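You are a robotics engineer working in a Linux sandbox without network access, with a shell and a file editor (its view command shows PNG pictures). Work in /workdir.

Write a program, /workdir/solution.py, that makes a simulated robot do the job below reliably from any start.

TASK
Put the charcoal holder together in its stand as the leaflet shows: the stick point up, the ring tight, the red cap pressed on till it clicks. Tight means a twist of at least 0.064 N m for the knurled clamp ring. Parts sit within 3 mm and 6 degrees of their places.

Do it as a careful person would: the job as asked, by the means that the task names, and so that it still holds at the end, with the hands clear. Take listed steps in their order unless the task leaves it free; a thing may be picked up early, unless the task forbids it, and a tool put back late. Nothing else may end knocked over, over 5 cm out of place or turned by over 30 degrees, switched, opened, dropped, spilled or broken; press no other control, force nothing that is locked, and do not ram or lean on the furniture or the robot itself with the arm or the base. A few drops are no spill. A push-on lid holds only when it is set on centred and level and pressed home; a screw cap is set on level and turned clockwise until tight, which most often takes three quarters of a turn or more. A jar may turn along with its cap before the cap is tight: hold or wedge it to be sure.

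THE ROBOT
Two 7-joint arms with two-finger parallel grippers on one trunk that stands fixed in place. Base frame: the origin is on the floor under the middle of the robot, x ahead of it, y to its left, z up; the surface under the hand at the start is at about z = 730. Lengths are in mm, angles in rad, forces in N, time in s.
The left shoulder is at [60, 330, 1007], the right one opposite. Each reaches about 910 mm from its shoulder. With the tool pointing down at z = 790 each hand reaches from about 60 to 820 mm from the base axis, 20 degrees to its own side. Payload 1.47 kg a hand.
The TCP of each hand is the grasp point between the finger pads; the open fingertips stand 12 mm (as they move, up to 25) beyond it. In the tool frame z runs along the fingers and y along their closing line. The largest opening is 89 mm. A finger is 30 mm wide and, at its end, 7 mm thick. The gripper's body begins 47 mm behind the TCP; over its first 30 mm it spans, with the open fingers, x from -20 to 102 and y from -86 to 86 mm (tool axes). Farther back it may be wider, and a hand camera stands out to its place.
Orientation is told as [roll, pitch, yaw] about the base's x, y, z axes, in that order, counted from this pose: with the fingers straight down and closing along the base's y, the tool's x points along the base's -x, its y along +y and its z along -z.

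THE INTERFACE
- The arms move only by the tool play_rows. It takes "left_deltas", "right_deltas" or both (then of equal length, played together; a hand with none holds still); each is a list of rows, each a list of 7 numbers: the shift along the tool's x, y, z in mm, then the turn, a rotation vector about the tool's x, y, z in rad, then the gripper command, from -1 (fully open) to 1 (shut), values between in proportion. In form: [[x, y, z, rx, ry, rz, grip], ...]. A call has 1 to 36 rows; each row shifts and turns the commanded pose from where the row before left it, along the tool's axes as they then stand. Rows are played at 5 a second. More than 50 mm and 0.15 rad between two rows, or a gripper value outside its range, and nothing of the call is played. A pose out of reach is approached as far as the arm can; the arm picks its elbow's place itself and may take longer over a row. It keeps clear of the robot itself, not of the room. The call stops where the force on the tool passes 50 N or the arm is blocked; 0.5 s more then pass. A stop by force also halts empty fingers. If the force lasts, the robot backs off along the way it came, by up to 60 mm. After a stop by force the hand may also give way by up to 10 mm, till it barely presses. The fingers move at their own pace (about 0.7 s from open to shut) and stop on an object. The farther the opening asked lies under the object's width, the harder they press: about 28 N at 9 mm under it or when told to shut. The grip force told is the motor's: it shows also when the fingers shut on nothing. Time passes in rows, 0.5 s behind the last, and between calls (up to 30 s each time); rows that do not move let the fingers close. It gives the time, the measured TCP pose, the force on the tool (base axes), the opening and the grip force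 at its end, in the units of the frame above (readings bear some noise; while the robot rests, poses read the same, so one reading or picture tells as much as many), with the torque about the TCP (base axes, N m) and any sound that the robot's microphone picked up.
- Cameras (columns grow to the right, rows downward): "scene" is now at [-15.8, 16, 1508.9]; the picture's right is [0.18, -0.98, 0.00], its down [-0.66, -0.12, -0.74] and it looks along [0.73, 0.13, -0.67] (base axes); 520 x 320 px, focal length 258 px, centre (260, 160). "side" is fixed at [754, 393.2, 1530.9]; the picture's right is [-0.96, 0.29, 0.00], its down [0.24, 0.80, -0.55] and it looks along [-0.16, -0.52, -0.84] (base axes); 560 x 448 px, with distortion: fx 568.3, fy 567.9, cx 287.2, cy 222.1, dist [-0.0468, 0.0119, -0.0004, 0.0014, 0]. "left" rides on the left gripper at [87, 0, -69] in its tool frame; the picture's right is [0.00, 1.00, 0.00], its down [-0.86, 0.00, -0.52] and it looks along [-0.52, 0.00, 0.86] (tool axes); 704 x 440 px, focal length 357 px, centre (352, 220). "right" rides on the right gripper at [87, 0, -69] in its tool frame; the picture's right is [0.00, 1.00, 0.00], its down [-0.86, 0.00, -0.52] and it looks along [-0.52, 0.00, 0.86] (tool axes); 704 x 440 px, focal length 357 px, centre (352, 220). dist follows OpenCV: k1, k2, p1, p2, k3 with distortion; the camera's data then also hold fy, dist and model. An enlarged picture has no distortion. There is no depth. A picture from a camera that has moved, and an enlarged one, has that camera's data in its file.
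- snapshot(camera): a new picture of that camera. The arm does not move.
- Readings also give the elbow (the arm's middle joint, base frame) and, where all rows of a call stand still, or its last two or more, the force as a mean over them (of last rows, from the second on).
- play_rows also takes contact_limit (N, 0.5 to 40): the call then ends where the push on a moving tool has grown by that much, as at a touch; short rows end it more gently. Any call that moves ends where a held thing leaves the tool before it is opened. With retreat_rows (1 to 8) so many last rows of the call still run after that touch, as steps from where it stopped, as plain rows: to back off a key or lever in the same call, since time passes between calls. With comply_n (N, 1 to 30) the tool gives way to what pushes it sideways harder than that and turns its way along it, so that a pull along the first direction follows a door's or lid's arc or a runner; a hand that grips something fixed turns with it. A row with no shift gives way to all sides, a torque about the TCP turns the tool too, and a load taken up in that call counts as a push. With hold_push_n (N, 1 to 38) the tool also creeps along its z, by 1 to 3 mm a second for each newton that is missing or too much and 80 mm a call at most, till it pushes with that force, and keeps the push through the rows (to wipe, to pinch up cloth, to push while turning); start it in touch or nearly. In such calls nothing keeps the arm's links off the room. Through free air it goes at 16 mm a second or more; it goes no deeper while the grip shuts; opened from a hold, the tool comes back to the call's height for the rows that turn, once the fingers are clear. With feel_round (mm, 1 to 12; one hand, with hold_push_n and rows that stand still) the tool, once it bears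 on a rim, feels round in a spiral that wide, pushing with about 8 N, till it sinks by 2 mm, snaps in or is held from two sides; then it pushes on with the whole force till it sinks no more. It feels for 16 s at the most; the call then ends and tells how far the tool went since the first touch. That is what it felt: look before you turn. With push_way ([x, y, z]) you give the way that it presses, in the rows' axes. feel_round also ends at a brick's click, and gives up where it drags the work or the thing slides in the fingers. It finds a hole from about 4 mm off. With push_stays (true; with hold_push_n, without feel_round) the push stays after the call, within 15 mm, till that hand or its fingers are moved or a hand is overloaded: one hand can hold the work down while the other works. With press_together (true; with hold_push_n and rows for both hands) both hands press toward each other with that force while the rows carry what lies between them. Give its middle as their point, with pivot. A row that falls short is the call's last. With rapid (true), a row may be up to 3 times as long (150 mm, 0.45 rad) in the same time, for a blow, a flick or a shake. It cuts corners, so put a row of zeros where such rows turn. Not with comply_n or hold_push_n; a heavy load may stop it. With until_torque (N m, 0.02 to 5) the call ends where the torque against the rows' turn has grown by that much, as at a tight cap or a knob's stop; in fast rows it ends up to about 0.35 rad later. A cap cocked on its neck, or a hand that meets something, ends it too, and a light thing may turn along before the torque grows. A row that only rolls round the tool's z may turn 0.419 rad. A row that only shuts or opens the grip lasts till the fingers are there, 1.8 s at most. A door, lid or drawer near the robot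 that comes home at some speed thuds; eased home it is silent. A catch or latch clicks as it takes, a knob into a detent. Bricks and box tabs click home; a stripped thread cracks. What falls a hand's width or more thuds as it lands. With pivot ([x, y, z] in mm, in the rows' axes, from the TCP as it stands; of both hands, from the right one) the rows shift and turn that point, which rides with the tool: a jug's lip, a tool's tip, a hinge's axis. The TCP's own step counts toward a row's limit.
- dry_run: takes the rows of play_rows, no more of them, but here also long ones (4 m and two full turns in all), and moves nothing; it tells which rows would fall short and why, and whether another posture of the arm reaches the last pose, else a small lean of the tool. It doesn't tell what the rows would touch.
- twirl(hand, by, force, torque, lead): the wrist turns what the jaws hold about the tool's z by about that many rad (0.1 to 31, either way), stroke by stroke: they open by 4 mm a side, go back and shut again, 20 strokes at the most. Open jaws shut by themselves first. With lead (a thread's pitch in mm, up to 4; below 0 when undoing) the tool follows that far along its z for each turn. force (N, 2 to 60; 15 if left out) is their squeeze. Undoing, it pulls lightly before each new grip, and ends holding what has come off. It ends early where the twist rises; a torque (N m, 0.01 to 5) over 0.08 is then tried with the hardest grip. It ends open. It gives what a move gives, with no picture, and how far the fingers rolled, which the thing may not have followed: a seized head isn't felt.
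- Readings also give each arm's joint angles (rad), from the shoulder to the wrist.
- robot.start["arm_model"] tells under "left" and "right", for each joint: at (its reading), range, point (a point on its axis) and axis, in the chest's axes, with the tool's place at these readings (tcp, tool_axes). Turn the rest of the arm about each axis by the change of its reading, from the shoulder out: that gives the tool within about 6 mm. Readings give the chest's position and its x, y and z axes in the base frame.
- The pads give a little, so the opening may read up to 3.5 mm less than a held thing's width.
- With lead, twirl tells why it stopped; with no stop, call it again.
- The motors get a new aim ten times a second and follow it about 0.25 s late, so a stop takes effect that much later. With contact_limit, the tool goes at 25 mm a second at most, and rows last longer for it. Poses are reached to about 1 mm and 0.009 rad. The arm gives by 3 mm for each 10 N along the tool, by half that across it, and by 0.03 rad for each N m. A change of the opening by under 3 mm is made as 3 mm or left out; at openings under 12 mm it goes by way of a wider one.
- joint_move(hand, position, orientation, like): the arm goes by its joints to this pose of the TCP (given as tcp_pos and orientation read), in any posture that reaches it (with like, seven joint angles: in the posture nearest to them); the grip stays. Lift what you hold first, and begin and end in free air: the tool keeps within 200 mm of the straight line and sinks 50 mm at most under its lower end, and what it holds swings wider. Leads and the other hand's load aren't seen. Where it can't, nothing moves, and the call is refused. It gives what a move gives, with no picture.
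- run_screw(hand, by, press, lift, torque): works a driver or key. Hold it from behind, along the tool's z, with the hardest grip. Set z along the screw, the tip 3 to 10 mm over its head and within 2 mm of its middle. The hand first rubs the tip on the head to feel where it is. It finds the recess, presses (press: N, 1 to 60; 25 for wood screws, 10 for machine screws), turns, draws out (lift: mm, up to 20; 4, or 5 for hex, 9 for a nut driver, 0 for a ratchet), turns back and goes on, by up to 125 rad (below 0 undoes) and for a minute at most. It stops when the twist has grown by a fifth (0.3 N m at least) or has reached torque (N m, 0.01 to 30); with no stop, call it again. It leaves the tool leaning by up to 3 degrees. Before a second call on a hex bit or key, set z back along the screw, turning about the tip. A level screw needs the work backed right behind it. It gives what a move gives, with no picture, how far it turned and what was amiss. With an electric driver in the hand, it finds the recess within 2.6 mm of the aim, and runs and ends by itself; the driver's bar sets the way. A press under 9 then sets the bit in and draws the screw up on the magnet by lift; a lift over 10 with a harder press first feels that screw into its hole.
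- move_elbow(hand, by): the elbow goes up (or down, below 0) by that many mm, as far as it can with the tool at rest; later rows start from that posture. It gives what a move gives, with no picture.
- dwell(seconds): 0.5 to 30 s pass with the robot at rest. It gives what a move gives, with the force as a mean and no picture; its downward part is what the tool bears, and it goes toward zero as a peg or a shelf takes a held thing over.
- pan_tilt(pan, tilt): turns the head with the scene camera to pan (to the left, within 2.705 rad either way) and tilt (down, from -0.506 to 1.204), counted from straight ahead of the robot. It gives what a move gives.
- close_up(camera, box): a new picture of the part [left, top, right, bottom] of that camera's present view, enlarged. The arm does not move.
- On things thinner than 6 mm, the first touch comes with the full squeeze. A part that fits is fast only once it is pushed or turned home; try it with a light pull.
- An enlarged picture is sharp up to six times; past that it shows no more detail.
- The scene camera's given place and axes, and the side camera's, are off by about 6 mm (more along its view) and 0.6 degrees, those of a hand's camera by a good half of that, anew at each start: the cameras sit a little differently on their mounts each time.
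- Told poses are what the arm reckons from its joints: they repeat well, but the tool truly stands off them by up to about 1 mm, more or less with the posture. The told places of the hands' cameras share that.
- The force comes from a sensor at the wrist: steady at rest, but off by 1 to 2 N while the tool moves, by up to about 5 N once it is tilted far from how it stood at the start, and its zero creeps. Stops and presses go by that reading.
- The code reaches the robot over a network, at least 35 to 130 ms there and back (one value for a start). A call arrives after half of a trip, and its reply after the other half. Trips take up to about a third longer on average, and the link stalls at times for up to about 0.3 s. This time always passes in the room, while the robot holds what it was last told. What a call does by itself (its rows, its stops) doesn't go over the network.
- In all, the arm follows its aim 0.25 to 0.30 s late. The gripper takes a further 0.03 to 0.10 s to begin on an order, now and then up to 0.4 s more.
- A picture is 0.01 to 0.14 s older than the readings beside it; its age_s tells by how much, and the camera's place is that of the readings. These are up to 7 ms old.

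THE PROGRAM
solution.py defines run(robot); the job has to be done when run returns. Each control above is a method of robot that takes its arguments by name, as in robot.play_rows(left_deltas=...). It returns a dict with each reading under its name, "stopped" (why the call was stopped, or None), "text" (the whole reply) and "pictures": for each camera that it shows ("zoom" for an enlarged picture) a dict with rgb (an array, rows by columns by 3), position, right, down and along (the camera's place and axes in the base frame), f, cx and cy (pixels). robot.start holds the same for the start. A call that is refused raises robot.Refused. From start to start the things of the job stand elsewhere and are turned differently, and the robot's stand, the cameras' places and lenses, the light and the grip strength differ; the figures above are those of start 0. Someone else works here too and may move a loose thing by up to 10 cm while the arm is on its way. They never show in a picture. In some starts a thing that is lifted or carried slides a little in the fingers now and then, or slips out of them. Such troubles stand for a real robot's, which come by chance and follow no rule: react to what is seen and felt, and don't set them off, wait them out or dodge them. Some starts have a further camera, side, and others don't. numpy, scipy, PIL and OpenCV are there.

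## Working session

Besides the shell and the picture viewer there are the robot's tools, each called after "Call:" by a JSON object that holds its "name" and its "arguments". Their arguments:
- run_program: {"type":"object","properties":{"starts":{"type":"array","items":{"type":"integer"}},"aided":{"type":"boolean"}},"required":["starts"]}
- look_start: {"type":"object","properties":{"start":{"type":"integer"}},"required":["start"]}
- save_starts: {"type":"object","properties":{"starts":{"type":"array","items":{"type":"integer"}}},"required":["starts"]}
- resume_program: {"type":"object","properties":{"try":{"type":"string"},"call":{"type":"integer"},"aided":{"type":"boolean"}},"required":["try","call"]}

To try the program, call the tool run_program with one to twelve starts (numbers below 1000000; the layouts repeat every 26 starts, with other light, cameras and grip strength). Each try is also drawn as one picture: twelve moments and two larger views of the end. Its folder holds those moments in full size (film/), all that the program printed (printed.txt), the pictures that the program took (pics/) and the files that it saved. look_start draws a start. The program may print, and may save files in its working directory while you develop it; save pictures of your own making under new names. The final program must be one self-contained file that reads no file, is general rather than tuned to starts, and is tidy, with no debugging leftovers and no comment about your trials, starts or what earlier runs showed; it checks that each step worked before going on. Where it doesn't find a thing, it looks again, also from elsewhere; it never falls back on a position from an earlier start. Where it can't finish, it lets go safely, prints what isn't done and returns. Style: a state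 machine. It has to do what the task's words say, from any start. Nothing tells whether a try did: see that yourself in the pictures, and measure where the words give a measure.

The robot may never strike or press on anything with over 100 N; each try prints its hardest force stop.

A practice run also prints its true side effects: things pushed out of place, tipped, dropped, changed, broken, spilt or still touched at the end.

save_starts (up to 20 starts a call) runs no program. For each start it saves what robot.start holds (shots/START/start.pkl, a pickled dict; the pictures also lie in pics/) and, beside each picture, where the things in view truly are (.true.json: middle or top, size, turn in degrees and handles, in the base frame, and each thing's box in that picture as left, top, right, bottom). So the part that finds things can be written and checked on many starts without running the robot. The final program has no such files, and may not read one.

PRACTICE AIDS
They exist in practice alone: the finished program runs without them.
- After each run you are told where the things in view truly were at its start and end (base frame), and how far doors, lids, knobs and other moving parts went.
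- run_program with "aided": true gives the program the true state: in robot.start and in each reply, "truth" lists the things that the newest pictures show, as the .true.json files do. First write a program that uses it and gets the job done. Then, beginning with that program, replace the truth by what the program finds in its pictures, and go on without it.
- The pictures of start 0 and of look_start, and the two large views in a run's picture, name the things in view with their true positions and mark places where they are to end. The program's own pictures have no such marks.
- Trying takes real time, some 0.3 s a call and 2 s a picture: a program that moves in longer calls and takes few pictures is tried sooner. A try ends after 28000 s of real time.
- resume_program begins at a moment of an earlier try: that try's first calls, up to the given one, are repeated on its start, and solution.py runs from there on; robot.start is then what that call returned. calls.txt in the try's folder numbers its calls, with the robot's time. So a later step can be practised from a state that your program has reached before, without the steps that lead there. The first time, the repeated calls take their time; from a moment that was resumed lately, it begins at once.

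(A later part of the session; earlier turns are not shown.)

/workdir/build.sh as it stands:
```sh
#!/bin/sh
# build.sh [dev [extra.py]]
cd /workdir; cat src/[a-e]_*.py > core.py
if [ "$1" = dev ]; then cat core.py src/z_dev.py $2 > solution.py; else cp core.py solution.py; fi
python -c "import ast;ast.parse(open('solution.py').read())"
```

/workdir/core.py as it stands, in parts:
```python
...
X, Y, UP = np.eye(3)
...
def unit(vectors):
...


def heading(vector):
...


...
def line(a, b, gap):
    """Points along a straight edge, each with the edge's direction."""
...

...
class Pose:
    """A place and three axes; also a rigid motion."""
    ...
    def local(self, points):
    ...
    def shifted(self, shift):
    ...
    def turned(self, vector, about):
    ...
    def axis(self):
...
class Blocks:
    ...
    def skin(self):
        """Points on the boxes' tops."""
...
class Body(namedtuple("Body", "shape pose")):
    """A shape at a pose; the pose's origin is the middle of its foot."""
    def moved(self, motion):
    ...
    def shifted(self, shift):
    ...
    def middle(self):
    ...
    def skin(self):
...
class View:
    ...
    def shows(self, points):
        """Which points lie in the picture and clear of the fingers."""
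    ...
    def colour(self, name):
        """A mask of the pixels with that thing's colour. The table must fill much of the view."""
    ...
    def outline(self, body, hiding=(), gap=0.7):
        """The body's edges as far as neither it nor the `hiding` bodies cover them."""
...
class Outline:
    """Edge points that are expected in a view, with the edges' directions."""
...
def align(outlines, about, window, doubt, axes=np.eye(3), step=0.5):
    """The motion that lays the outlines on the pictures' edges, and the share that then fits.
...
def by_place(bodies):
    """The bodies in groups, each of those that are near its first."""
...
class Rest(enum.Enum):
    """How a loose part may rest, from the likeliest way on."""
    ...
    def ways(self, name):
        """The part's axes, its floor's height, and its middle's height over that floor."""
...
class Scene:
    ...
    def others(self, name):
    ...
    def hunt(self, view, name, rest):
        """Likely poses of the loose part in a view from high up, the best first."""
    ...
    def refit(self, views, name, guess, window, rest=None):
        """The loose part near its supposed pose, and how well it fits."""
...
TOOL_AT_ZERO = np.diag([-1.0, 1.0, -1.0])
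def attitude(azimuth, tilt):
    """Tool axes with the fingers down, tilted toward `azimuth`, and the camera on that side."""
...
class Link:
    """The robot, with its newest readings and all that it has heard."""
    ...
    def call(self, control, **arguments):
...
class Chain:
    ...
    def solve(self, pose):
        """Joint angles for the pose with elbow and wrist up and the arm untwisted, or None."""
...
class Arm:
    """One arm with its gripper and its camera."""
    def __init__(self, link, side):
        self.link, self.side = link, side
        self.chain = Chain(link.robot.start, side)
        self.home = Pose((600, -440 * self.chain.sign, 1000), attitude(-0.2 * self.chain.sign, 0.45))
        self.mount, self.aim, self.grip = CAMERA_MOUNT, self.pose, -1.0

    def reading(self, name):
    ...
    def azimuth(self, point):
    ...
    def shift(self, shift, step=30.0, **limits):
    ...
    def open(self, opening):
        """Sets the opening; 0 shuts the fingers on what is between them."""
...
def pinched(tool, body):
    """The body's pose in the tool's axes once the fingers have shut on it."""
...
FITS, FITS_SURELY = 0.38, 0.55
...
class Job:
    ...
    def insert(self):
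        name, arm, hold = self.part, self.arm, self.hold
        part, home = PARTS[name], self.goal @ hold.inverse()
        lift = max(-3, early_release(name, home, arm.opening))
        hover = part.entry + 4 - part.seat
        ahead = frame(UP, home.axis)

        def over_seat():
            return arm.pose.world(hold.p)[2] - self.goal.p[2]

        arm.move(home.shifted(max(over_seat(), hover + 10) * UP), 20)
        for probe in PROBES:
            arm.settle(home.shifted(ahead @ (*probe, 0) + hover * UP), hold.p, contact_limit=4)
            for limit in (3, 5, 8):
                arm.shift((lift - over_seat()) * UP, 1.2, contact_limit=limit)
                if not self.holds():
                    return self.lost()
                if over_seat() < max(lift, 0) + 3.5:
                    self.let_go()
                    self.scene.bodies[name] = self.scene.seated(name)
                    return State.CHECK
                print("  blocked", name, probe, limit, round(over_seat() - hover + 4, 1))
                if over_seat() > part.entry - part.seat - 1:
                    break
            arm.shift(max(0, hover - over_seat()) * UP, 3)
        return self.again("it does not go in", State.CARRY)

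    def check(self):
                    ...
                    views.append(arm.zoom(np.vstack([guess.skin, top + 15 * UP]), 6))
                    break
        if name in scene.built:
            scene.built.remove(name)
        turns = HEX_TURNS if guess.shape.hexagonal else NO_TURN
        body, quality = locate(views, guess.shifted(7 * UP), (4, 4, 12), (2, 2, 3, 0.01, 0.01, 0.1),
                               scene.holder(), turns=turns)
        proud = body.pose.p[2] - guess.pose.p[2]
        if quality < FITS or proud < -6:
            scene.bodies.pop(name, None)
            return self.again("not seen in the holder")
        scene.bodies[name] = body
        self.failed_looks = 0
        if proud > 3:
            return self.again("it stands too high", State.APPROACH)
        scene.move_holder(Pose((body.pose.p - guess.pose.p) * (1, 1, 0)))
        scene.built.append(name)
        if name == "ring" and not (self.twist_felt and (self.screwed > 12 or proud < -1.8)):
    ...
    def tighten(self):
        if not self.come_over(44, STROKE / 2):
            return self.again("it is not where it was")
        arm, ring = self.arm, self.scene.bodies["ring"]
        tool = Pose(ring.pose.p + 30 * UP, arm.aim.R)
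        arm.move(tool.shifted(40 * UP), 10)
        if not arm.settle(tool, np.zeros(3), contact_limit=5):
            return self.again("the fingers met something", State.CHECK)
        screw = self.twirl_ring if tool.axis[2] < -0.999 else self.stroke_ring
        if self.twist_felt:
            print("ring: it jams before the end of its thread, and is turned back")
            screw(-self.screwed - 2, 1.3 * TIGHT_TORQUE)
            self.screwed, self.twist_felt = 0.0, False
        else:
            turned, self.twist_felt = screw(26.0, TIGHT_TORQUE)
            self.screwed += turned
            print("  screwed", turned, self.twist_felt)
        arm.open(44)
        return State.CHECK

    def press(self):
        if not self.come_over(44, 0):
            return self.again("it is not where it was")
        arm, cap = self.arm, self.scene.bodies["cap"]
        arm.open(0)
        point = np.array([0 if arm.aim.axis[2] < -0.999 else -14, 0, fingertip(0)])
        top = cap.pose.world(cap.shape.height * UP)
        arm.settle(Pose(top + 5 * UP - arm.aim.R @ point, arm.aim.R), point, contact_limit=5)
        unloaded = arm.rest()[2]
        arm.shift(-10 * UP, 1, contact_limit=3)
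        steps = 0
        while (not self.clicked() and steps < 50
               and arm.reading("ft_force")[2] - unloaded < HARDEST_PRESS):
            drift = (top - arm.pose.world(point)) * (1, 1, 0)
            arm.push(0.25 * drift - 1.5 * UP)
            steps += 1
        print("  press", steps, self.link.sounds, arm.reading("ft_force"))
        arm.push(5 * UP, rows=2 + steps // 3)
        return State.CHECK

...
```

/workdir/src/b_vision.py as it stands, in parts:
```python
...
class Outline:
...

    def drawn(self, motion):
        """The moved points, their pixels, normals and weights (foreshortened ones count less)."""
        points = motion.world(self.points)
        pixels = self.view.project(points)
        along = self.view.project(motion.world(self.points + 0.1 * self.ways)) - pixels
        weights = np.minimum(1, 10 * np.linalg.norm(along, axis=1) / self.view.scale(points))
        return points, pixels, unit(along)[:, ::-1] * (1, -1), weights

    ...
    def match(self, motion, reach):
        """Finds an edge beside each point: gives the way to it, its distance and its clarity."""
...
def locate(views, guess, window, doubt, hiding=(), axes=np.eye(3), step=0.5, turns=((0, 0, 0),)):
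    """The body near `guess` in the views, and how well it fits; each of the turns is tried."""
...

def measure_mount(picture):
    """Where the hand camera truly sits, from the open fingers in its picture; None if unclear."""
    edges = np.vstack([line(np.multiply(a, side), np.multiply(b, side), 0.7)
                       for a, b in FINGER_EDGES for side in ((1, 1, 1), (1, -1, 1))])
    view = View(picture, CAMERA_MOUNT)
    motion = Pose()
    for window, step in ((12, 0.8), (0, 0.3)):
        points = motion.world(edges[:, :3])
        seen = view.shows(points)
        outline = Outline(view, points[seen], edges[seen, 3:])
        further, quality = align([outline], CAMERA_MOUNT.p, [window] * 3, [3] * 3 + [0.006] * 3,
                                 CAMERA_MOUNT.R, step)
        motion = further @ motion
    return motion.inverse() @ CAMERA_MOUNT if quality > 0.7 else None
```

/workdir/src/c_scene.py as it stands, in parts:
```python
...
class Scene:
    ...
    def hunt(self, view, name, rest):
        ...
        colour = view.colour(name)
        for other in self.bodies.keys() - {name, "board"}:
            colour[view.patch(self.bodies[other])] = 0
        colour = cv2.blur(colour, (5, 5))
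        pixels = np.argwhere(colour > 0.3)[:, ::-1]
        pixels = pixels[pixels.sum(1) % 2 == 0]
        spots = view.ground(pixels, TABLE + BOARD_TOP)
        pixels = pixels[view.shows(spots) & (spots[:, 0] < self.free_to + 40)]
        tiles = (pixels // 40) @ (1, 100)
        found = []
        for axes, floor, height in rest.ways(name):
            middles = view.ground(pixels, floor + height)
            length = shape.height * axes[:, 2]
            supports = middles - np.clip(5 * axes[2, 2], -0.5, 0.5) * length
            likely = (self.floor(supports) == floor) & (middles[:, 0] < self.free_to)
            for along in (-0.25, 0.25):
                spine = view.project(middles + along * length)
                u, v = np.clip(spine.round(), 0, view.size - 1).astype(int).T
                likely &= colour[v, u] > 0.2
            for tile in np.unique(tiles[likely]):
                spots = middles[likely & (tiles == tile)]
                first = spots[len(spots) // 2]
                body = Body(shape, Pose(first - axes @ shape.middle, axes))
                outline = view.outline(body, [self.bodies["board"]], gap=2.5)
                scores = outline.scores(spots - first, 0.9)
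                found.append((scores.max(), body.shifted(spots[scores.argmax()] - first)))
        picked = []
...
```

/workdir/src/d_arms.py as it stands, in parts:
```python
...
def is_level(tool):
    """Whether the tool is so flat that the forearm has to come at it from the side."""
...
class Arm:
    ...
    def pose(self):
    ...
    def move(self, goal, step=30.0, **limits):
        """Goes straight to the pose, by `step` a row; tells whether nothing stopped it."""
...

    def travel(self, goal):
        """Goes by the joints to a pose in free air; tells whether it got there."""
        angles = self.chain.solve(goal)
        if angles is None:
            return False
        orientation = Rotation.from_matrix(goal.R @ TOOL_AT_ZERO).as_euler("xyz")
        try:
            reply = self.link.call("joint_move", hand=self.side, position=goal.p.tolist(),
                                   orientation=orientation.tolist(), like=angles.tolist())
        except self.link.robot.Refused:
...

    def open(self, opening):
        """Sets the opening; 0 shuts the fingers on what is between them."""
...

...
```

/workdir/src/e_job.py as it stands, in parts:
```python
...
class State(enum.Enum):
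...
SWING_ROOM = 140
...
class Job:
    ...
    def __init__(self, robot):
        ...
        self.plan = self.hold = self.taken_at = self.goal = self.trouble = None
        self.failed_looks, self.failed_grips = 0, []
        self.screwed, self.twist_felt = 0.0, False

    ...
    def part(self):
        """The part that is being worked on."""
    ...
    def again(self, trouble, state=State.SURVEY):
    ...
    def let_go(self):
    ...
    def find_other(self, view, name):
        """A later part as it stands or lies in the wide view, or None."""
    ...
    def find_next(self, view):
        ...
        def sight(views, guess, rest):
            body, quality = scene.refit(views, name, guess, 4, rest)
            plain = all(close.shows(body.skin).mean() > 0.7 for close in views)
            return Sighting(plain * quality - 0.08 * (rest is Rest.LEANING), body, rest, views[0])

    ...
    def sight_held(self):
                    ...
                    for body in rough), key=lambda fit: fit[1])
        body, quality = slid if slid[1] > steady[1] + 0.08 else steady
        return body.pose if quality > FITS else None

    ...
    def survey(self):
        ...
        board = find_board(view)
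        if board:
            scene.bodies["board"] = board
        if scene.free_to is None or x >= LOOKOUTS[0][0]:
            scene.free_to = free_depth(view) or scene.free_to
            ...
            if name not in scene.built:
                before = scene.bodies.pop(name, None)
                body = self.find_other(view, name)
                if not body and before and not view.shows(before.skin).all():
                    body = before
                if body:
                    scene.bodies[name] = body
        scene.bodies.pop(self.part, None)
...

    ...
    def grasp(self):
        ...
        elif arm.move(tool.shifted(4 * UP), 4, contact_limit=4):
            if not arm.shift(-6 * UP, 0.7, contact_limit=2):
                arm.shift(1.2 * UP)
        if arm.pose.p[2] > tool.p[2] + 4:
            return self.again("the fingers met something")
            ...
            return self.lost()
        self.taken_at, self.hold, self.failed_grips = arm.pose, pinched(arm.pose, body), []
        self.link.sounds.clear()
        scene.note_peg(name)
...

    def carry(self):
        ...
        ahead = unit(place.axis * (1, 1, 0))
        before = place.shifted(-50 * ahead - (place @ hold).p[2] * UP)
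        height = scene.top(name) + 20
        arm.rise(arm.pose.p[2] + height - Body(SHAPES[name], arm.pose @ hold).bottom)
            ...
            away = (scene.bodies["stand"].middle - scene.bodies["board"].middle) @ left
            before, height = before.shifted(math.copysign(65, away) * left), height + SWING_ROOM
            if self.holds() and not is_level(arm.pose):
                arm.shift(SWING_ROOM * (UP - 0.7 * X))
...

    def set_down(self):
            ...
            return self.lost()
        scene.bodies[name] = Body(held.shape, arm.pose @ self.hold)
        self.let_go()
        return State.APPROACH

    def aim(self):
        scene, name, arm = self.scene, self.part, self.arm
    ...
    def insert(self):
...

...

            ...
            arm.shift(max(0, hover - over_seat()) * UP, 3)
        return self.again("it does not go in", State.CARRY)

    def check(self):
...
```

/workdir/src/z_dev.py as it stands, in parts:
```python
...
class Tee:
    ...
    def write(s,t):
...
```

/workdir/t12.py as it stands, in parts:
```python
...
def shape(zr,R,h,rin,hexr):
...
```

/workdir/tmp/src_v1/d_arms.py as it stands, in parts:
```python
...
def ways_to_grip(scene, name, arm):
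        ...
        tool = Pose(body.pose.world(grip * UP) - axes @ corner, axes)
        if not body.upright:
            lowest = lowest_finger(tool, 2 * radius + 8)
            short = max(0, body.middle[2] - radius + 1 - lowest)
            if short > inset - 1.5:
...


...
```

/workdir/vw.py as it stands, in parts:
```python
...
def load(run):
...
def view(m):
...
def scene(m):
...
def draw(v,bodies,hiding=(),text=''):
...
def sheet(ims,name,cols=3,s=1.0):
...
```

```bash
cd /workdir && cat > x_ref.py <<'E'

def run(robot):
    np.set_printoptions(precision=2,suppress=True,linewidth=200)
    link=Link(robot)
    import pickle
    if 'arm_model' not in robot.start:
        st=pickle.load(open('/workdir/shots/27/start.pkl','rb')); robot.start['arm_model']=st['arm_model']
    arm=Arm(link,'left'); arm.grip=1.0
    a=unit(np.array([0.08,-0.98,0])); g=Pose((715.9,176.4,1071.3),attitude(heading(a),1.37))
    def jm(goal,label):
        q=arm.chain.solve(goal)
        if q is None: print(label,'no solution'); return False
        o=Rotation.from_matrix(goal.R @ TOOL_AT_ZERO).as_euler("xyz")
        try:
            r=link.call("joint_move", hand='left', position=goal.p.tolist(), orientation=o.tolist(), like=q.tolist()); print(label,'OK',r['left_joint angles'],r['left_width'],r['stopped']); arm.aim=goal; return True
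        except robot.Refused as e: print(label,'REFUSED',q,str(e)[:400]); return False
    p0=arm.pose; print(arm.reading('joint angles'))
    jm(g,'direct')
    mid=Pose((560,150,1060),attitude(arm.azimuth(g.p),0.3))
    if jm(mid,'mid'): jm(g,'from mid')
    jm(arm.home,'home'); jm(g,'from home')
E
cat core.py x_ref.py > solution.py
```

```text
(no output)
```

Call:
{"name": "resume_program", "arguments": {"try": "025_start27", "call": 55, "aided": true}}

```text
start 27: the program ran to its end; ended at 105 s after 5 calls; force stops 0; side effects: holder barrel is still touched; picture: runs/027_start27/film.png
truly, at the start (base frame, mm): iron holder stand middle [657.0, 104.0, 748.0], turned -88.0 degrees; walnut holder barrel middle [683.0, -132.0, 782.0], turned -88.0 degrees; brass collet middle [614.0, -40.0, 763.0], turned -88.0 degrees; thick charcoal stick middle [680.0, -67.0, 777.0], turned -88.0 degrees; knurled clamp ring middle [617.0, -110.0, 764.0], turned -88.0 degrees; red point cap middle [678.0, -7.0, 767.0], turned -88.0 degrees; holder parts board middle [655.0, -73.0, 746.0], turned -88.0 degrees; leaflet middle [914.0, 34.0, 863.0], turned -91.0 degrees
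truly, at the end (base frame, mm): iron holder stand middle [657.0, 104.0, 748.0], turned -88.0 degrees; walnut holder barrel middle [717.0, 159.0, 1026.0], turned 35.0 degrees; brass collet middle [614.0, -40.0, 763.0], turned -88.0 degrees; thick charcoal stick middle [680.0, -67.0, 777.0], turned -88.0 degrees; knurled clamp ring middle [617.0, -110.0, 764.0], turned -88.0 degrees; red point cap middle [678.0, -7.0, 767.0], turned -88.0 degrees; leaflet middle [914.0, 34.0, 863.0], turned -91.0 degrees; holder parts board middle [655.0, -73.0, 746.0], turned -88.0 degrees
[0.66 0.34 0.01 1.54 0.08 1.08 2.75]
direct REFUSED [ 0.    0.69 -0.22  1.27  1.48  1.63 -1.96] it found no way there; nothing moved
mid OK [0.34, -0.052, 0.019, 1.929, -0.045, 0.972, 0.148] 23.1 None
from mid OK [-0.03, 0.684, -0.168, 1.267, 1.454, 1.609, -1.962] 23.1 None
home OK [-0.07, -0.033, -0.133, 2.152, -0.007, 0.572, 0.005] 23.1 None
from home OK [-0.028, 0.681, -0.169, 1.272, 1.456, 1.607, -1.957] 23.1 None
```

```bash
cd /workdir && python - <<'E'
import re
p='src/d_arms.py'; s=open(p).read()
old=s[s.index('    def travel(self, goal):'):s.index('    def open(self, opening):')]
new='''    def swing(self, goal):
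        """Goes by the joints to a pose in free air; tells whether it got there."""
        angles = self.chain.solve(goal)
        if angles is None:
            return False
        orientation = Rotation.from_matrix(goal.R @ TOOL_AT_ZERO).as_euler("xyz")
        try:
            reply = self.link.call("joint_move", hand=self.side, position=goal.p.tolist(),
                                   orientation=orientation.tolist(), like=angles.tolist())
        except self.link.robot.Refused:
            return False
        self.aim = self.pose if reply["stopped"] else goal
        return not reply["stopped"]

    def travel(self, goal):
        """Does the same, if need be by way of an easy posture or along a straight line."""
        if self.chain.solve(goal) is None:
            return False
        halfway = np.append((self.pose.p + goal.p)[:2] / 2, max(self.pose.p[2], goal.p[2]))
        easy = Pose(halfway, attitude(self.azimuth(halfway), 0.3))
        return (self.swing(goal) or (self.swing(easy) and self.swing(goal))
                or (not is_level(goal) and self.move(goal, contact_limit=8)
                    and np.linalg.norm(self.pose.p - goal.p) < 5))

'''
s=s.replace(old,new); open(p,'w').write(s)
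E
cat t17.py; cat x_collect.py; ls -d runs/02[345]*; python - <<'E'
import sys; sys.path.insert(0,'/workdir')
from vw import *
for r in sorted(glob.glob('/workdir/runs/02[345]*')):
    try: M=load(r)
    except Exception as e: print(r,e); continue
    print(r,len(M),sum(m['f']>400 for m in M))
m=load(sorted(glob.glob('/workdir/runs/023*'))[0])[-1]; print({k:v for k,v in m.items() if k!='png'})
E
```

```text
from vw import *
import sys,time
from multiprocessing import Pool
def one(a):
    r,k=a; M=load(r); m=M[k]; mc=M[k+1]; name=m['part']; t=m['truth'][name]; S=scene(m); S.bodies.pop(name,None)
    v=view(m); vc=view(mc); out=[]; best=None
    for rest in C.Rest:
        t0=time.time(); G=S.hunt(v,name,rest); d=[np.linalg.norm(g.middle-t['centre']) for g in G]
        near=[g for g,x in zip(G,d) if x<22]; rank=next((i for i,x in enumerate(d) if x<22),None)
        F=[S.refit([vc],name,g,4) for g in near]
        if F:
            b,q=max(F,key=lambda f:f[1]); out.append(f"{rest.name[:4]} r{rank}/{len(G)} q{q:.2f} e{np.linalg.norm(b.middle-t['centre']):.1f} t{math.degrees(b.tilt):.0f} {time.time()-t0:.0f}s")
            q-=0.08*(rest is C.Rest.LEANING)
            if best is None or q>best[1]: best=(b,q)
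        else: out.append(f"{rest.name[:4]} -/{len(G)} {time.time()-t0:.0f}s")
    print(r[-2:],f"{name:6} {t['tilt']:2}",' | '.join(f'{o:34}' for o in out),flush=True)
    if t['tilt']>2 or best is None or np.linalg.norm(best[0].middle-t['centre'])>3: return draw(vc,[best[0]] if best else [],S.others(name),f"{r[-2:]} {name}")
if __name__=='__main__':
    cv2.setNumThreads(1)
    A=[(r,k) for r in sorted(glob.glob(sys.argv[1])) for M in [load(r)] for k,m in enumerate(M[:-1]) if m['state']=='wide' and M[k+1]['state']=='close' and (len(sys.argv)<3 or m['part'] in sys.argv[2:])]
    with Pool(2) as p: I=[i for i in p.map(one,A,1) if i is not None]
    sheet(I,'o.jpg',5,0.5)

def setup(job,rec):
    import random
    rnd=random.Random(int(abs(rec.start['right_tcp_pos'][1]*1000+rec.start['left_tcp_pos'][0]*10)))
    def go():
        job.prepare(); job.survey()
        for name in ('cap','collet'):
            job.finished=[n for n in PARTS if n!=name]; job.failed_looks=0
            if name not in job.scene.bodies: continue
            try:
                if job.approach() is not State.GRASP or job.grasp() is not State.CARRY: print(name,'skipped'); continue
            except Exception as e: print(name,repr(e)); continue
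            arm=job.arm; job.taken_at=None
            h=max(job.scene.top(name),{'barrel':0,'collet':832,'stick':843,'ring':874,'cap':874}[name])+20-(arm.pose@job.plan.hold).p[2]
            n=math.ceil(h/30); rows=[np.append(h/n*UP@arm.aim.R,(0,0,0))]*n
            side=rnd.random()<0.35
            if side:
                d=(job.scene.bodies['stand'].middle-arm.pose.p)*(1,1,0)-40*X; rows+=[np.append(d/6@arm.aim.R,(0,0,0))]*6; k=n+rnd.randrange(6)
            else: k=rnd.randrange(n)
            rows=rows[:k+2]
            g=1-2*(arm.opening+14)/FULL_OPENING
            r=job.link.call('play_rows',**{arm.side+'_deltas':[[*map(float,x),1.0 if i<k else g] for i,x in enumerate(rows)]}); arm.aim=arm.pose; arm.grip=g
            arm.rest(4); job.now='wide'
            job.go(arm,Pose((580,0,1010),attitude(0,0.55))); arm.open(FULL_OPENING); rec.truth.pop(name,None); v=arm.look()
            t=rec.truth.get(name)
            if t:
                job.now='close'; arm.zoom(np.array([t['centre']])+lattice((1,1,0),1)*SHAPES[name].height/2,12)
                b=job.scene.bodies['board'].pose.local(np.array(t['centre']))
                print(name,'side' if side else 'up',k,b.round(0),t['tilt'],t['yaw'],t['foot_top_z'],file=rec.log)
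            else: print(name,'gone',file=rec.log)
        job.go(job.arm,job.arm.home)
    job.run=go
runs/023_start26
runs/023_start27
runs/023_start28
runs/023_start29
runs/023_start30
runs/023_start31
runs/023_start32
runs/023_start33
runs/023_start34
runs/023_start35
runs/024_start36
runs/024_start37
runs/024_start38
runs/024_start52
runs/024_start53
runs/024_start54
runs/024_start55
runs/024_start56
runs/024_start57
runs/024_start58
runs/025_start27
runs/025_start30
/workdir/runs/023_start26 14 10
/workdir/runs/023_start27 14 10
/workdir/runs/023_start28 14 10
/workdir/runs/023_start29 14 10
/workdir/runs/023_start30 14 10
/workdir/runs/023_start31 14 10
/workdir/runs/023_start32 14 10
/workdir/runs/023_start33 14 10
/workdir/runs/023_start34 14 10
/workdir/runs/023_start35 14 10
/workdir/runs/024_start36 10 7
/workdir/runs/024_start37 10 7
/workdir/runs/024_start38 10 7
/workdir/runs/024_start52 10 7
/workdir/runs/024_start53 10 7
/workdir/runs/024_start54 6 4
/workdir/runs/024_start55 10 7
/workdir/runs/024_start56 10 7
/workdir/runs/024_start57 10 7
/workdir/runs/024_start58 10 7
/workdir/runs/025_start27 38 36
/workdir/runs/025_start30 130 118
{'n': 68, 'state': 'close', 'part': 'ring', 'side': 'right', 'f': 2148.5, 'centre': array([-499.9,  559.5]), 'cam': (array([ 617.57,   -2.47, 1110.09]), array([[ 0.  , -1.  ,  0.01],
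       [-1.  , -0.  , -0.  ],
       [ 0.  , -0.01, -1.  ]])), 'tool': (array([ 579.6,    0.6, 1010.2]), array([[ 0.85,  0.  ,  0.53],
       [ 0.  , -1.  , -0.  ],
       [ 0.53,  0.  , -0.85]])), 'opening': 88.9, 'truth': {'stand': {'name': 'iron holder stand', 'centre': [701.0, 61.0, 748.0], 'size': [92.0, 92.0, 36.0], 'yaw': -104.0, 'tilt': 0, 'foot_top_z': [730.0, 766.0]}, 'collet': {'name': 'brass collet', 'centre': [665.0, -95.0, 763.0], 'size': [16.0, 16.0, 31.0], 'yaw': -90.0, 'tilt': 0, 'foot_top_z': [748.0, 779.0]}, 'cap': {'name': 'red point cap', 'centre': [730.0, -65.0, 767.0], 'size': [22.0, 22.0, 38.0], 'yaw': -90.0, 'tilt': 0, 'foot_top_z': [748.0, 786.0]}, 'board': {'name': 'holder parts board', 'centre': [705.0, -130.0, 746.0], 'size': [190.0, 150.0, 32.0], 'yaw': -90.0, 'tilt': 0, 'foot_top_z': [730.0, 762.0]}, 'leaflet': {'name': 'leaflet', 'centre': [955.0, -17.0, 863.0], 'size': [420.0, 193.0, 265.0], 'yaw': -89.0, 'tilt': 0, 'foot_top_z': [730.0, 995.0]}, 'barrel': {'name': 'walnut holder barrel', 'centre': [653.0, -123.0, 758.0], 'size': [20.0, 23.0, 94.0], 'yaw': -64.0, 'tilt': 90, 'foot_top_z': [743.0, 773.0]}, 'stick': {'name': 'thick charcoal stick', 'centre': [730.0, -125.0, 777.0], 'size': [8.0, 8.0, 86.0], 'yaw': -96.0, 'tilt': 0, 'foot_top_z': [734.0, 820.0]}, 'ring': {'name': 'knurled clamp ring', 'centre': [676.0, -142.0, 761.0], 'size': [26.0, 26.0, 33.0], 'yaw': -89.0, 'tilt': 90, 'foot_top_z': [748.0, 774.0]}}, 'built': [], 'free_to': np.float64(852.0), 'hold': (array([-16.6 ,   0.03,  27.94]), array([[ 0.82,  0.22,  0.52],
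       [ 0.26, -0.97,  0.  ],
       [ 0.51,  0.13, -0.85]])), 'bodies': {'board': (array([ 704.8 , -131.27,  730.81]), array([[ 1., -0.,  0.],
       [ 0.,  1.,  0.],
       [ 0.,  0.,  1.]])), 'stand': (array([700.06,  58.51, 730.  ]), array([[ 0.96, -0.3 ,  0.  ],
       [ 0.3 ,  0.96,  0.  ],
       [ 0.  ,  0.  ,  1.  ]])), 'collet': (array([665.11, -96.3 , 747.67]), array([[ 1., -0., -0.],
       [ 0.,  1.,  0.],
       [ 0., -0.,  1.]])), 'cap': (array([729.52, -65.88, 746.98]), array([[ 1.  , -0.03, -0.  ],
       [ 0.03,  1.  , -0.  ],
       [ 0.  ,  0.  ,  1.  ]]))}}
```

```bash
cd /workdir && ./build.sh && cat > t24.py <<'E'
from vw import *
import sys,time
from multiprocessing import Pool
def ends(views,body,hiding,w=14):
    out=[]
    for end in (0,body.shape.height):
        O=[]
        for v in views:
            o=v.outline(body,hiding,1.0); k=abs(body.pose.local(o.points)[:,2]-end)<w
            O.append(C.Outline(v,o.points[k],o.ways[k]))
        out.append(C.align(O,body.middle,(0,0,0),np.zeros(6))[1])
    return out
def flip(b):
    ax=C.unit(np.cross(C.UP,b.pose.axis)); up=C.UP
    return b.moved(C.Pose().turned(math.pi*up,b.middle))
def one(a):
    r,k=a; M=load(r); m=M[k]; mc=M[k+1]; name=m['part']; t=m['truth'][name]; S=scene(m); S.bodies.pop(name,None)
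    if t['tilt']<70: return
    v=view(m); vc=view(mc)
    G=[g for g in S.hunt(v,name,C.Rest.FALLEN) if np.linalg.norm(g.middle-t['centre'])<22]
    if not G: return
    b,q=max((S.refit([vc],name,g,4) for g in G),key=lambda f:f[1])
    f,qf=S.refit([vc],name,flip(b),4)
    H=S.others(name)
    print(r[-2:],f"{name:6} q {q:.2f} ends {np.array(ends([vc],b,H))} | flip q {qf:.2f} ends {np.array(ends([vc],f,H))}",flush=True)
    return draw(vc,[b],H,f"{r[-2:]} {name}")
if __name__=='__main__':
    cv2.setNumThreads(1)
    A=[(r,k) for r in sorted(glob.glob('runs/02[34]*')) for M in [load(r)] for k,m in enumerate(M[:-1]) if m['state']=='wide' and M[k+1]['state']=='close']
    with Pool(2) as p: I=[i for i in p.map(one,A,1) if i is not None]
    sheet(I,'o.jpg',6,0.45)
    M=load('runs/025_start30')
    for m in M:
        if m['part']=='barrel' and m['state']=='approach' and m['truth']['barrel']['tilt']>70:
            S=scene(m); vc=view(m); b,q=S.refit([vc],'barrel',S.bodies['barrel'],4); f,qf=S.refit([vc],'barrel',flip(b),4); H=S.others('barrel')
            print(m['n'],f"q {q:.2f} ends {np.array(ends([vc],b,H))} | flip q {qf:.2f} ends {np.array(ends([vc],f,H))}")
E
export OMP_NUM_THREADS=1 OPENBLAS_NUM_THREADS=1; time python t24.py | sort -k2,2 -s
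```

```text
36 cap    q 0.74 ends [0.86 0.44] | flip q 0.46 ends [0.42 0.3 ]
52 cap    q 0.74 ends [0.8  0.65] | flip q 0.53 ends [0.56 0.32]
53 cap    q 0.77 ends [0.94 0.59] | flip q 0.42 ends [0.36 0.37]
54 cap    q 0.82 ends [0.95 0.54] | flip q 0.44 ends [0.37 0.3 ]
57 cap    q 0.86 ends [0.95 0.71] | flip q 0.41 ends [0.34 0.34]
58 cap    q 0.75 ends [0.78 0.61] | flip q 0.52 ends [0.57 0.31]
53 collet q 0.65 ends [0.7  0.62] | flip q 0.41 ends [0.54 0.33]
56 collet q 0.36 ends [0.21 0.41] | flip q 0.35 ends [0.16 0.41]
57 collet q 0.29 ends [0.56 0.15] | flip q 0.36 ends [0.35 0.36]
44 q 0.62 ends [0.68 0.15] | flip q 0.63 ends [0.3  0.32]
47 q 0.56 ends [0.74 0.23] | flip q 0.54 ends [0.26 0.22]
346 q 0.34 ends [0.37 0.11] | flip q 0.23 ends [0.19 0.21]
363 q 0.66 ends [0.33 0.51] | flip q 0.61 ends [0.38 0.23]
366 q 0.58 ends [0.16 0.52] | flip q 0.49 ends [0.32 0.13]
26 ring   q 0.67 ends [0.65 0.68] | flip q 0.26 ends [0.29 0.18]
28 ring   q 0.59 ends [0.7  0.44] | flip q 0.35 ends [0.29 0.34]
35 ring   q 0.33 ends [0.43 0.19] | flip q 0.21 ends [0.11 0.23]
27 stick  q 0.83 ends [0.73 0.6 ] | flip q 0.64 ends [0.24 0.24]
29 stick  q 0.86 ends [0.8  0.71] | flip q 0.63 ends [0.24 0.18]
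30 stick  q 0.86 ends [0.73 0.83] | flip q 0.66 ends [0.25 0.31]
31 stick  q 0.68 ends [0.55 0.35] | flip q 0.62 ends [0.31 0.28]
34 stick  q 0.81 ends [0.75 0.66] | flip q 0.64 ends [0.12 0.29]
real	0m11.388s
user	0m20.156s
sys	0m0.488s
```

```bash
cd /workdir && cat > t25.py <<'E'
from t24 import *
I=[]
for r in ('runs/025_start30','runs/025_start27'):
  M=load(r)
  for i,m in enumerate(M):
    t=m['truth'].get('barrel')
    if m['part']=='barrel' and m['f']>400 and t and t['tilt']>70 and m['state'] in('survey','approach') and len(I)<18:
        nxt=next((x for x in M[i:] if x['state']=='approach' and 'barrel' in x['bodies']),None)
        S=scene(m); g=scene(nxt).bodies['barrel']; vc=view(m); H=S.others('barrel')
        if vc.shows(g.skin).mean()<.5: continue
        b,q=S.refit([vc],'barrel',g,4); f,qf=S.refit([vc],'barrel',flip(b),4)
        print(r[-2:],m['n'],m['state'],f"q {q:.2f} ends {np.array(ends([vc],b,H))} | flip q {qf:.2f} ends {np.array(ends([vc],f,H))}")
        I.append(draw(vc,[b],H,f"{r[-2:]} {m['n']}"))
sheet(I[:12],'o2.jpg',3,0.8)
E
python t25.py
```

```text
30 35 survey q 0.70 ends [0.84 0.17] | flip q 0.61 ends [0.1  0.37]
30 40 survey q 0.77 ends [0.72 0.29] | flip q 0.63 ends [0.06 0.38]
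30 44 approach q 0.62 ends [0.68 0.15] | flip q 0.63 ends [0.3  0.32]
30 47 approach q 0.56 ends [0.74 0.23] | flip q 0.54 ends [0.26 0.22]
30 346 approach q 0.34 ends [0.37 0.11] | flip q 0.23 ends [0.19 0.21]
30 356 survey q 0.82 ends [0.78 0.48] | flip q 0.68 ends [0.34 0.27]
30 359 survey q 0.75 ends [0.56 0.6 ] | flip q 0.56 ends [0.4  0.32]
30 363 approach q 0.66 ends [0.33 0.51] | flip q 0.61 ends [0.38 0.23]
30 366 approach q 0.58 ends [0.16 0.52] | flip q 0.49 ends [0.32 0.13]
27 35 survey q 0.90 ends [0.84 0.6 ] | flip q 0.81 ends [0.56 0.35]
27 36 survey q 0.85 ends [0.79 0.5 ] | flip q 0.75 ends [0.31 0.36]
27 41 survey q 0.78 ends [0.83 0.35] | flip q 0.71 ends [0.36 0.33]
27 45 approach q 0.75 ends [0.64 0.48] | flip q 0.69 ends [0.5  0.24]
27 48 approach q 0.77 ends [0.76 0.58] | flip q 0.61 ends [0.34 0.23]
27 66 approach q 0.72 ends [0.77 0.43] | flip q 0.66 ends [0.43 0.26]
27 69 approach q 0.75 ends [0.83 0.64] | flip q 0.64 ends [0.49 0.24]
27 88 approach q 0.71 ends [0.8  0.37] | flip q 0.67 ends [0.42 0.26]
27 91 approach q 0.76 ends [0.86 0.65] | flip q 0.64 ends [0.51 0.21]
```

View /workdir/o2.jpg

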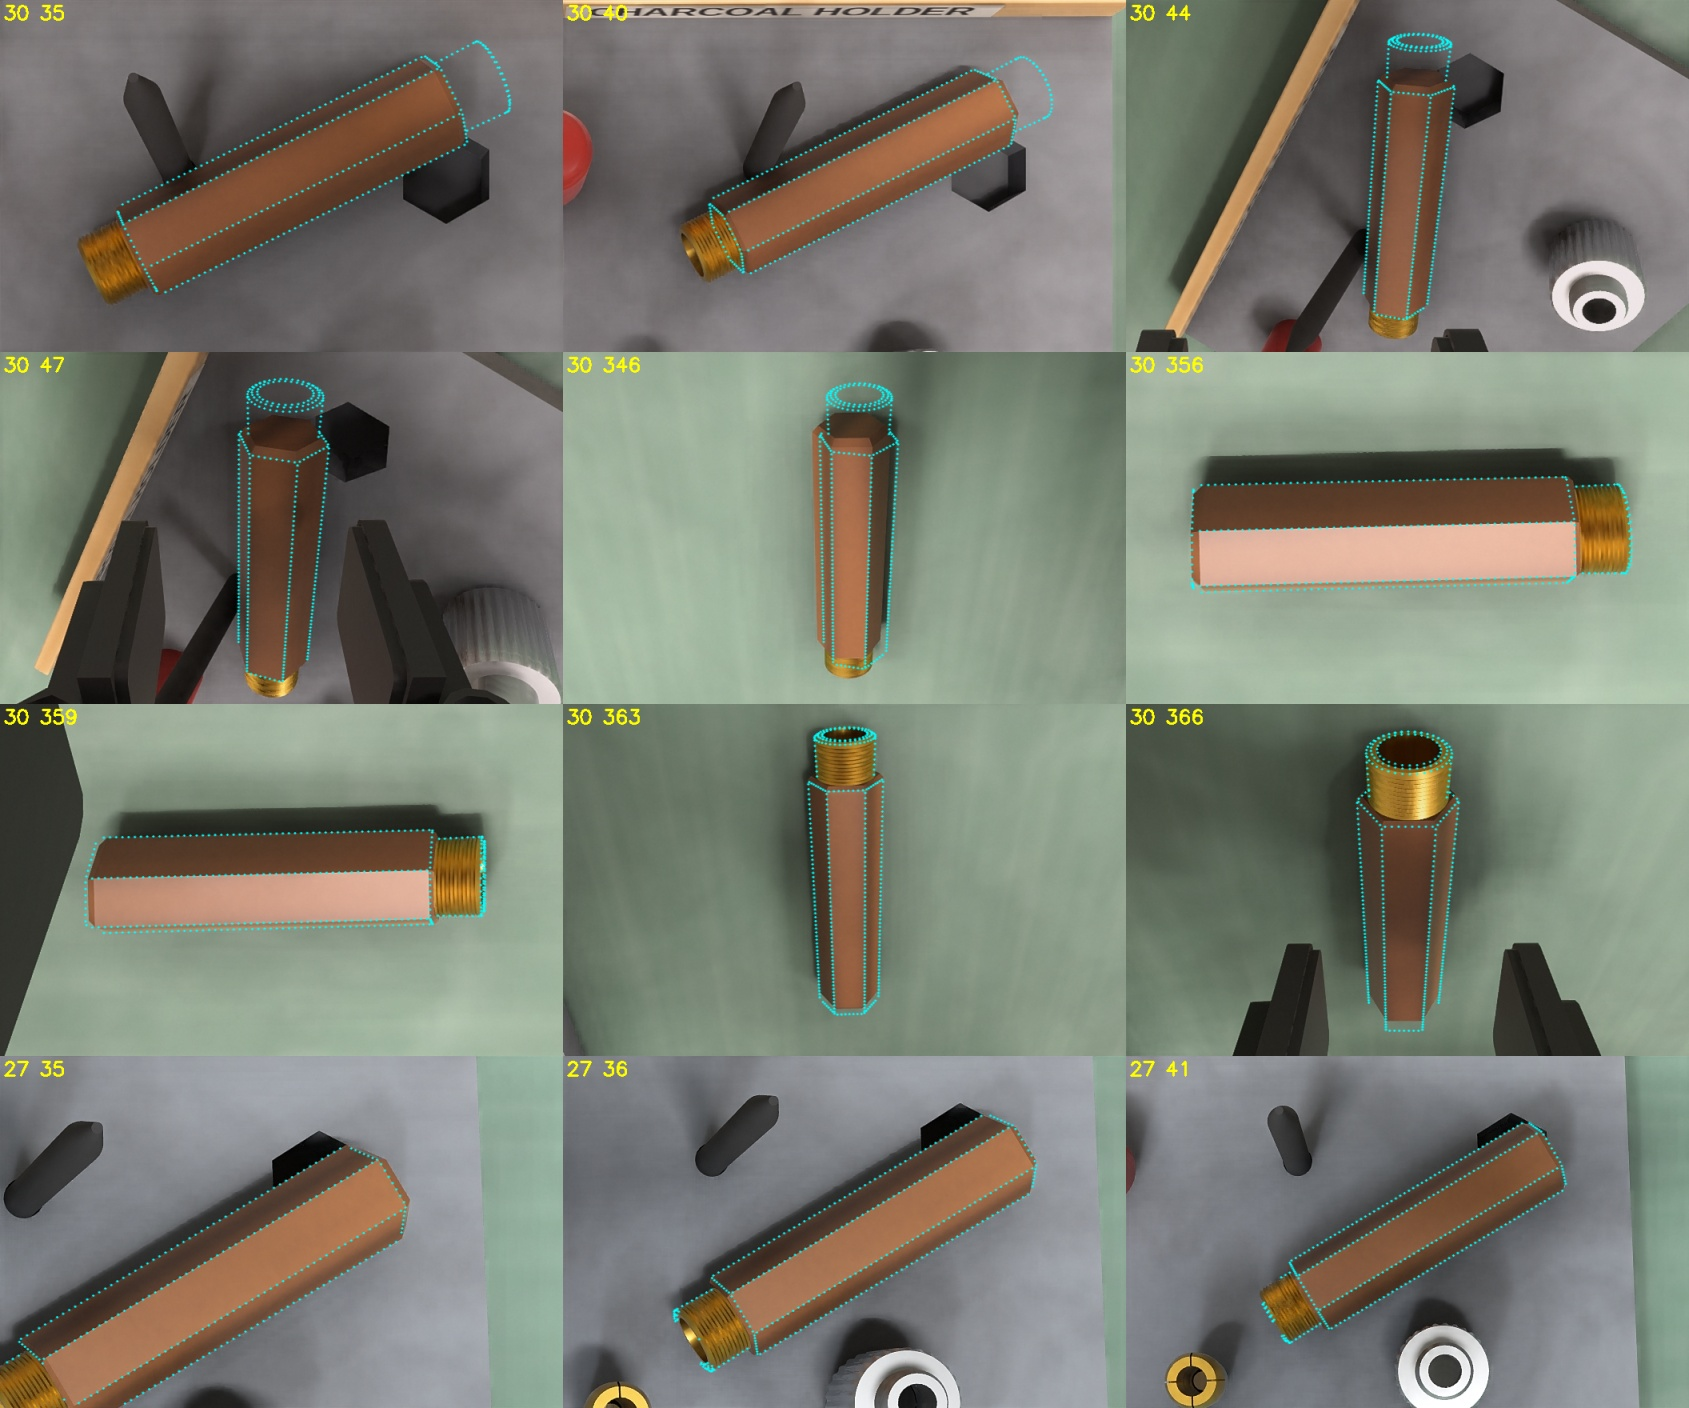

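```bash
cd /workdir && python - <<'E'
def sub(p,old,new):
    s=open(p).read(); assert s.count(old)==1,(p,old,s.count(old)); open(p,'w').write(s.replace(old,new))
sub('src/b_vision.py','''def measure_mount(picture):''','''def ends_fit(views, body, hiding):
    """How well the worse of the body's visible ends fits: poorly, if it lies the other way."""
    outlines, fits = [view.outline(body, hiding, gap=1) for view in views], [1.0]
    for end in (0, body.shape.height):
        pieces = [outline.part(abs(body.pose.local(outline.points)[:, 2] - end) < 14)
                  for outline in outlines]
        if max(len(piece.points) for piece in pieces) > 20:
            fits.append(align(pieces, body.middle, (0, 0, 0), np.zeros(6))[1])
    return min(fits)


def measure_mount(picture):''')
sub('src/b_vision.py','''    def drawn(self, motion):''','''    def part(self, chosen):
        return Outline(self.view, self.points[chosen], self.ways[chosen])

    def drawn(self, motion):''')
J='src/e_job.py'
sub(J,'''            plain = all(close.shows''','''            if not body.upright:
                quality = min(quality, ends_fit(views, body, scene.others(name)) + 0.3)
            plain = all(close.shows''')
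sub(J,'''        before = place.shifted(-50 * ahead - (place @ hold).p[2] * UP)
''','''        before = place.shifted(-50 * ahead - (place @ hold).p[2] * UP)
''')
sub(J,'''            before, height = before.shifted(math.copysign(65, away) * left), height + SWING_ROOM
''','''            before = before.shifted(math.copysign(90, away) * left - 25 * ahead)
            height += SWING_ROOM
''')
sub(J,'''            if not arm.shift(-6 * UP, 0.7, contact_limit=2):
                arm.shift(1.2 * UP)
''','''            arm.shift(-6 * UP, 0.7, contact_limit=2)
''')
sub(J,'''        body, quality = slid if slid[1] > steady[1] + 0.08 else steady
''','''        slid = locate([close], slid[0], (0, 0, 0), doubt, axes=axes)
        body, quality = slid if slid[1] > steady[1] + 0.08 else steady
''')
sub(J,'''        if board:
            scene.bodies["board"] = board
''','''        if board and ("board" not in scene.bodies or view.shows(board.skin[::9]).mean() > 0.8):
            scene.bodies["board"] = board
''')
sub(J,'''                before = scene.bodies.pop(name, None)
                body = self.find_other(view, name)
                if not body and before and not view.shows(before.skin).all():
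                    body = before
                if body:
''','''                body = scene.bodies.pop(name, None)
                if not body or view.shows(body.skin).all():
                    body = self.find_other(view, name)
                if body:
''')
sub(J,'''        scene.bodies[name] = Body(held.shape, arm.pose @ self.hold)
        self.let_go()
        return State.APPROACH
''','''        scene.bodies[name] = Body(held.shape, arm.pose @ self.hold)
        self.let_go()
        self.hold = None
        return State.SURVEY
''')
sub(J,'''        return self.again("it does not go in", State.CARRY)
''','''        self.failed_inserts += 1
        return self.again("it does not go in",
                          State.CARRY if self.failed_inserts % 3 else State.SET_DOWN)
''')
sub(J,'''        self.failed_looks, self.failed_grips = 0, []
''','''        self.failed_looks, self.failed_inserts, self.failed_grips = 0, 0, []
''')
sub(J,'''        self.taken_at, self.hold, self.failed_grips = arm.pose, pinched(arm.pose, body), []
''','''        self.taken_at, self.hold = arm.pose, pinched(arm.pose, body)
        self.failed_inserts, self.failed_grips = 0, []
''')
E
./build.sh; cat > t26.py <<'E'
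import glob,re,collections,numpy as np
R=collections.defaultdict(list)
for f in sorted(glob.glob('runs/0[12]*/log.txt')):
    st=None
    for l in open(f):
        if l.startswith('=='): st=l.split()[1]
        m=re.match(r'\s+FIT (\w+) q=([\d.]+) moved=\[(.*?)\]',l)
        if m and st=='check': R[m[1]].append((float(m[2]),float(m[3].split()[2])+7,f[5:17]))
for k,v in R.items():
    v.sort(); print(k,len(v),'lowest',[(a,round(b,1),c) for a,b,c in v[:5]],'median',v[len(v)//2][0],'proud range',np.percentile([x[1] for x in v],[0,5,50,95,100]).round(1))
E
python t26.py
```

```text
barrel 12 lowest [(0.67, -1.5, '019_start1/l'), (0.69, -0.3, '020_start3/l'), (0.7, 0.0, '022_start4/l'), (0.71, 0.1, '020_start2/l'), (0.73, 0.2, '022_start11/')] median 0.79 proud range [-1.5 -1.3  0.   0.4  0.7]
collet 12 lowest [(0.7, 0.2, '022_start9/l'), (0.77, 0.2, '020_start3/l'), (0.78, 0.2, '022_start7/l'), (0.79, -1.6, '019_start1/l'), (0.79, -0.2, '025_start30/')] median 0.82 proud range [-1.6 -1.3  0.   0.5  0.6]
stick 13 lowest [(0.41, -7.0, '025_start30/'), (0.52, -2.3, '020_start2/l'), (0.52, 0.5, '022_start6/l'), (0.58, 0.0, '025_start30/'), (0.6, 0.9, '020_start3/l')] median 0.63 proud range [-7.  -4.2  0.4  0.9  1. ]
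ring 33 lowest [(0.21, 7.4, '020_start2/l'), (0.43, -1.0, '020_start2/l'), (0.44, -6.5, '020_start2/l'), (0.44, -3.3, '022_start11/'), (0.54, -3.1, '020_start2/l')] median 0.61 proud range [-6.5 -3.7 -3.   0.6  7.4]
cap 20 lowest [(0.5, -0.6, '022_start11/'), (0.53, -2.0, '022_start11/'), (0.63, -1.1, '025_start30/'), (0.66, -1.8, '022_start8/l'), (0.71, -0.3, '020_start3/l')] median 0.77 proud range [-3.3 -2.7 -0.8  0.5  1. ]
```

```bash
cd /workdir && python - <<'E'
def sub(p,old,new):
    s=open(p).read(); assert s.count(old)==1,(p,old,s.count(old)); open(p,'w').write(s.replace(old,new))
J='src/e_job.py'
sub(J,'''                print("  blocked", name, probe, limit, round(over_seat() - hover + 4, 1))
''','')
sub(J,'''            print("  screwed", turned, self.twist_felt)
''','')
sub(J,'''        print("  press", steps, self.link.sounds, arm.reading("ft_force"))
''','')
sub(J,'''        if quality < FITS or proud < -6:
''','''        felt_in = name in scene.bodies
        if quality < (FITS if felt_in else 0.5) or proud < -5:
''')
sub('src/d_arms.py','''        self.home = Pose((600, -440 * self.chain.sign, 1000), attitude(-0.2 * self.chain.sign, 0.45))
''','''        outward = -self.chain.sign
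        self.home = Pose((600, 440 * outward, 1000), attitude(0.2 * outward, 0.45))
''')
E
./build.sh; awk 'length>100{print FILENAME": "FNR": "$0}' core.py
cat > t27.py <<'E'
# re-run find_next's scoring on the flipped-barrel case
from vw import *
M=load('runs/025_start30'); W=[m for m in M if 30<m['n']<42]
print([(m['n'],m['f']) for m in W])
w=[m for m in W if m['f']<400][0]; Z=[view(m) for m in W if m['n'] in (35,40)]
S=scene([m for m in W if m['n']==35][0]); S.bodies.pop('barrel',None)
for g in C.by_place(S.hunt(view(w),'barrel',C.Rest.FALLEN))[0]:
    b,q=S.refit(Z,'barrel',g,4); print(b.pose.axis,round(q,2),round(min(q,C.ends_fit(Z,b,S.others('barrel'))+.3),2))
E
python t27.py; ./build.sh dev x_drop.py
```

```text
[(34, 357.1), (35, 1862.0), (36, 2067.2), (37, 2148.5), (40, 1601.1)]
[-0.44  0.9  -0.  ] 0.7 0.61
[-0.44  0.9  -0.  ] 0.7 0.61
[ 0.44 -0.9   0.  ] 0.64 0.59
[ 0.44 -0.9   0.  ] 0.73 0.55
[ 0.44 -0.9   0.  ] 0.64 0.59
[-0.44  0.9  -0.  ] 0.24 0.24
[-0.42  0.91  0.  ] 0.21 0.21
[-0.49  0.87 -0.  ] 0.2 0.2
```

```bash
cd /workdir && python - <<'E'
def sub(p,old,new):
    s=open(p).read(); assert s.count(old)==1,(p,old,s.count(old)); open(p,'w').write(s.replace(old,new))
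P='src/c_scene.py'
sub(P,'''        tiles = (pixels // 40) @ (1, 100)
''','''        tiles = (pixels // 40) @ (1, 100)
        marks = [(-0.25, colour), (0.25, colour)]
        if name == "barrel" and rest is not Rest.IN_PLACE:
            brass_thread = cv2.blur(view.colour("collet"), (5, 5))
            marks.append((0.44, brass_thread))
''')
sub(P,'''            for along in (-0.25, 0.25):
''','''            for along, mask in marks:
''')
sub(P,'likely &= colour[v, u] > 0.2','likely &= mask[v, u] > 0.2')
E
./build.sh; python t27.py; cat > t28.py <<'E'
from vw import *
for r in ('runs/025_start30','runs/025_start27','runs/022_start5'):
  try: M=load(r)
  except Exception as e: print(r,e); continue
  for i,m in enumerate(M):
    t=m['truth'].get('barrel')
    if m['f']<400 and t and t['tilt']>20 and m['state']=='survey' and 'board' in m['bodies']:
        S=scene(m); S.bodies.pop('barrel',None); G=S.hunt(view(m),'barrel',C.Rest.FALLEN)
        print(r,m['n'],t['centre'],[(g.middle.round().tolist(),g.pose.axis.round(1).tolist()) for g in G[:4]])
E
python t28.py;  ./build.sh dev x_drop.py
```

```text
[(34, 357.1), (35, 1862.0), (36, 2067.2), (37, 2148.5), (40, 1601.1)]
[-0.44  0.9  -0.  ] 0.7 0.61
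[-0.44  0.9  -0.  ] 0.7 0.61
[ 0.44 -0.9   0.  ] 0.64 0.59
[ 0.44 -0.9   0.  ] 0.64 0.59
[-0.44  0.9  -0.  ] 0.24 0.24
[-0.42  0.91  0.  ] 0.21 0.21
[-0.49  0.87 -0.  ] 0.2 0.2
[-0.44  0.9  -0.  ] 0.27 0.27
runs/025_start30 34 [675.0, 3.0, 758.0] [([675.0, 2.0, 757.0], [-0.4, 0.9, 0.0]), ([675.0, 2.0, 757.0], [-0.4, 0.9, 0.0]), ([728.0, -14.0, 740.0], [0.0, 1.0, 0.0]), ([728.0, -12.0, 740.0], [0.0, 1.0, 0.0])]
runs/025_start30 350 [462.0, -9.0, 740.0] [([728.0, 38.0, 740.0], [0.0, 1.0, 0.0]), ([728.0, -9.0, 740.0], [0.0, 1.0, 0.0]), ([728.0, -1.0, 740.0], [0.0, 1.0, 0.0]), ([728.0, 38.0, 740.0], [0.0, 1.0, 0.0])]
runs/025_start27 34 [657.0, -101.0, 758.0] [([656.0, -99.0, 758.0], [-0.5, 0.9, -0.0]), ([656.0, -99.0, 758.0], [-0.5, 0.9, -0.0]), ([729.0, -97.0, 740.0], [-0.0, 1.0, 0.0]), ([727.0, -48.0, 740.0], [0.0, -1.0, 0.0])]
runs/022_start5 32 [696.0, -52.0, 758.0] [([696.0, -53.0, 758.0], [0.3, 1.0, -0.0]), ([695.0, -53.0, 758.0], [0.3, 1.0, -0.0]), ([728.0, 10.0, 740.0], [-0.0, 1.0, -0.0]), ([728.0, 11.0, 740.0], [0.0, 1.0, 0.0])]
```

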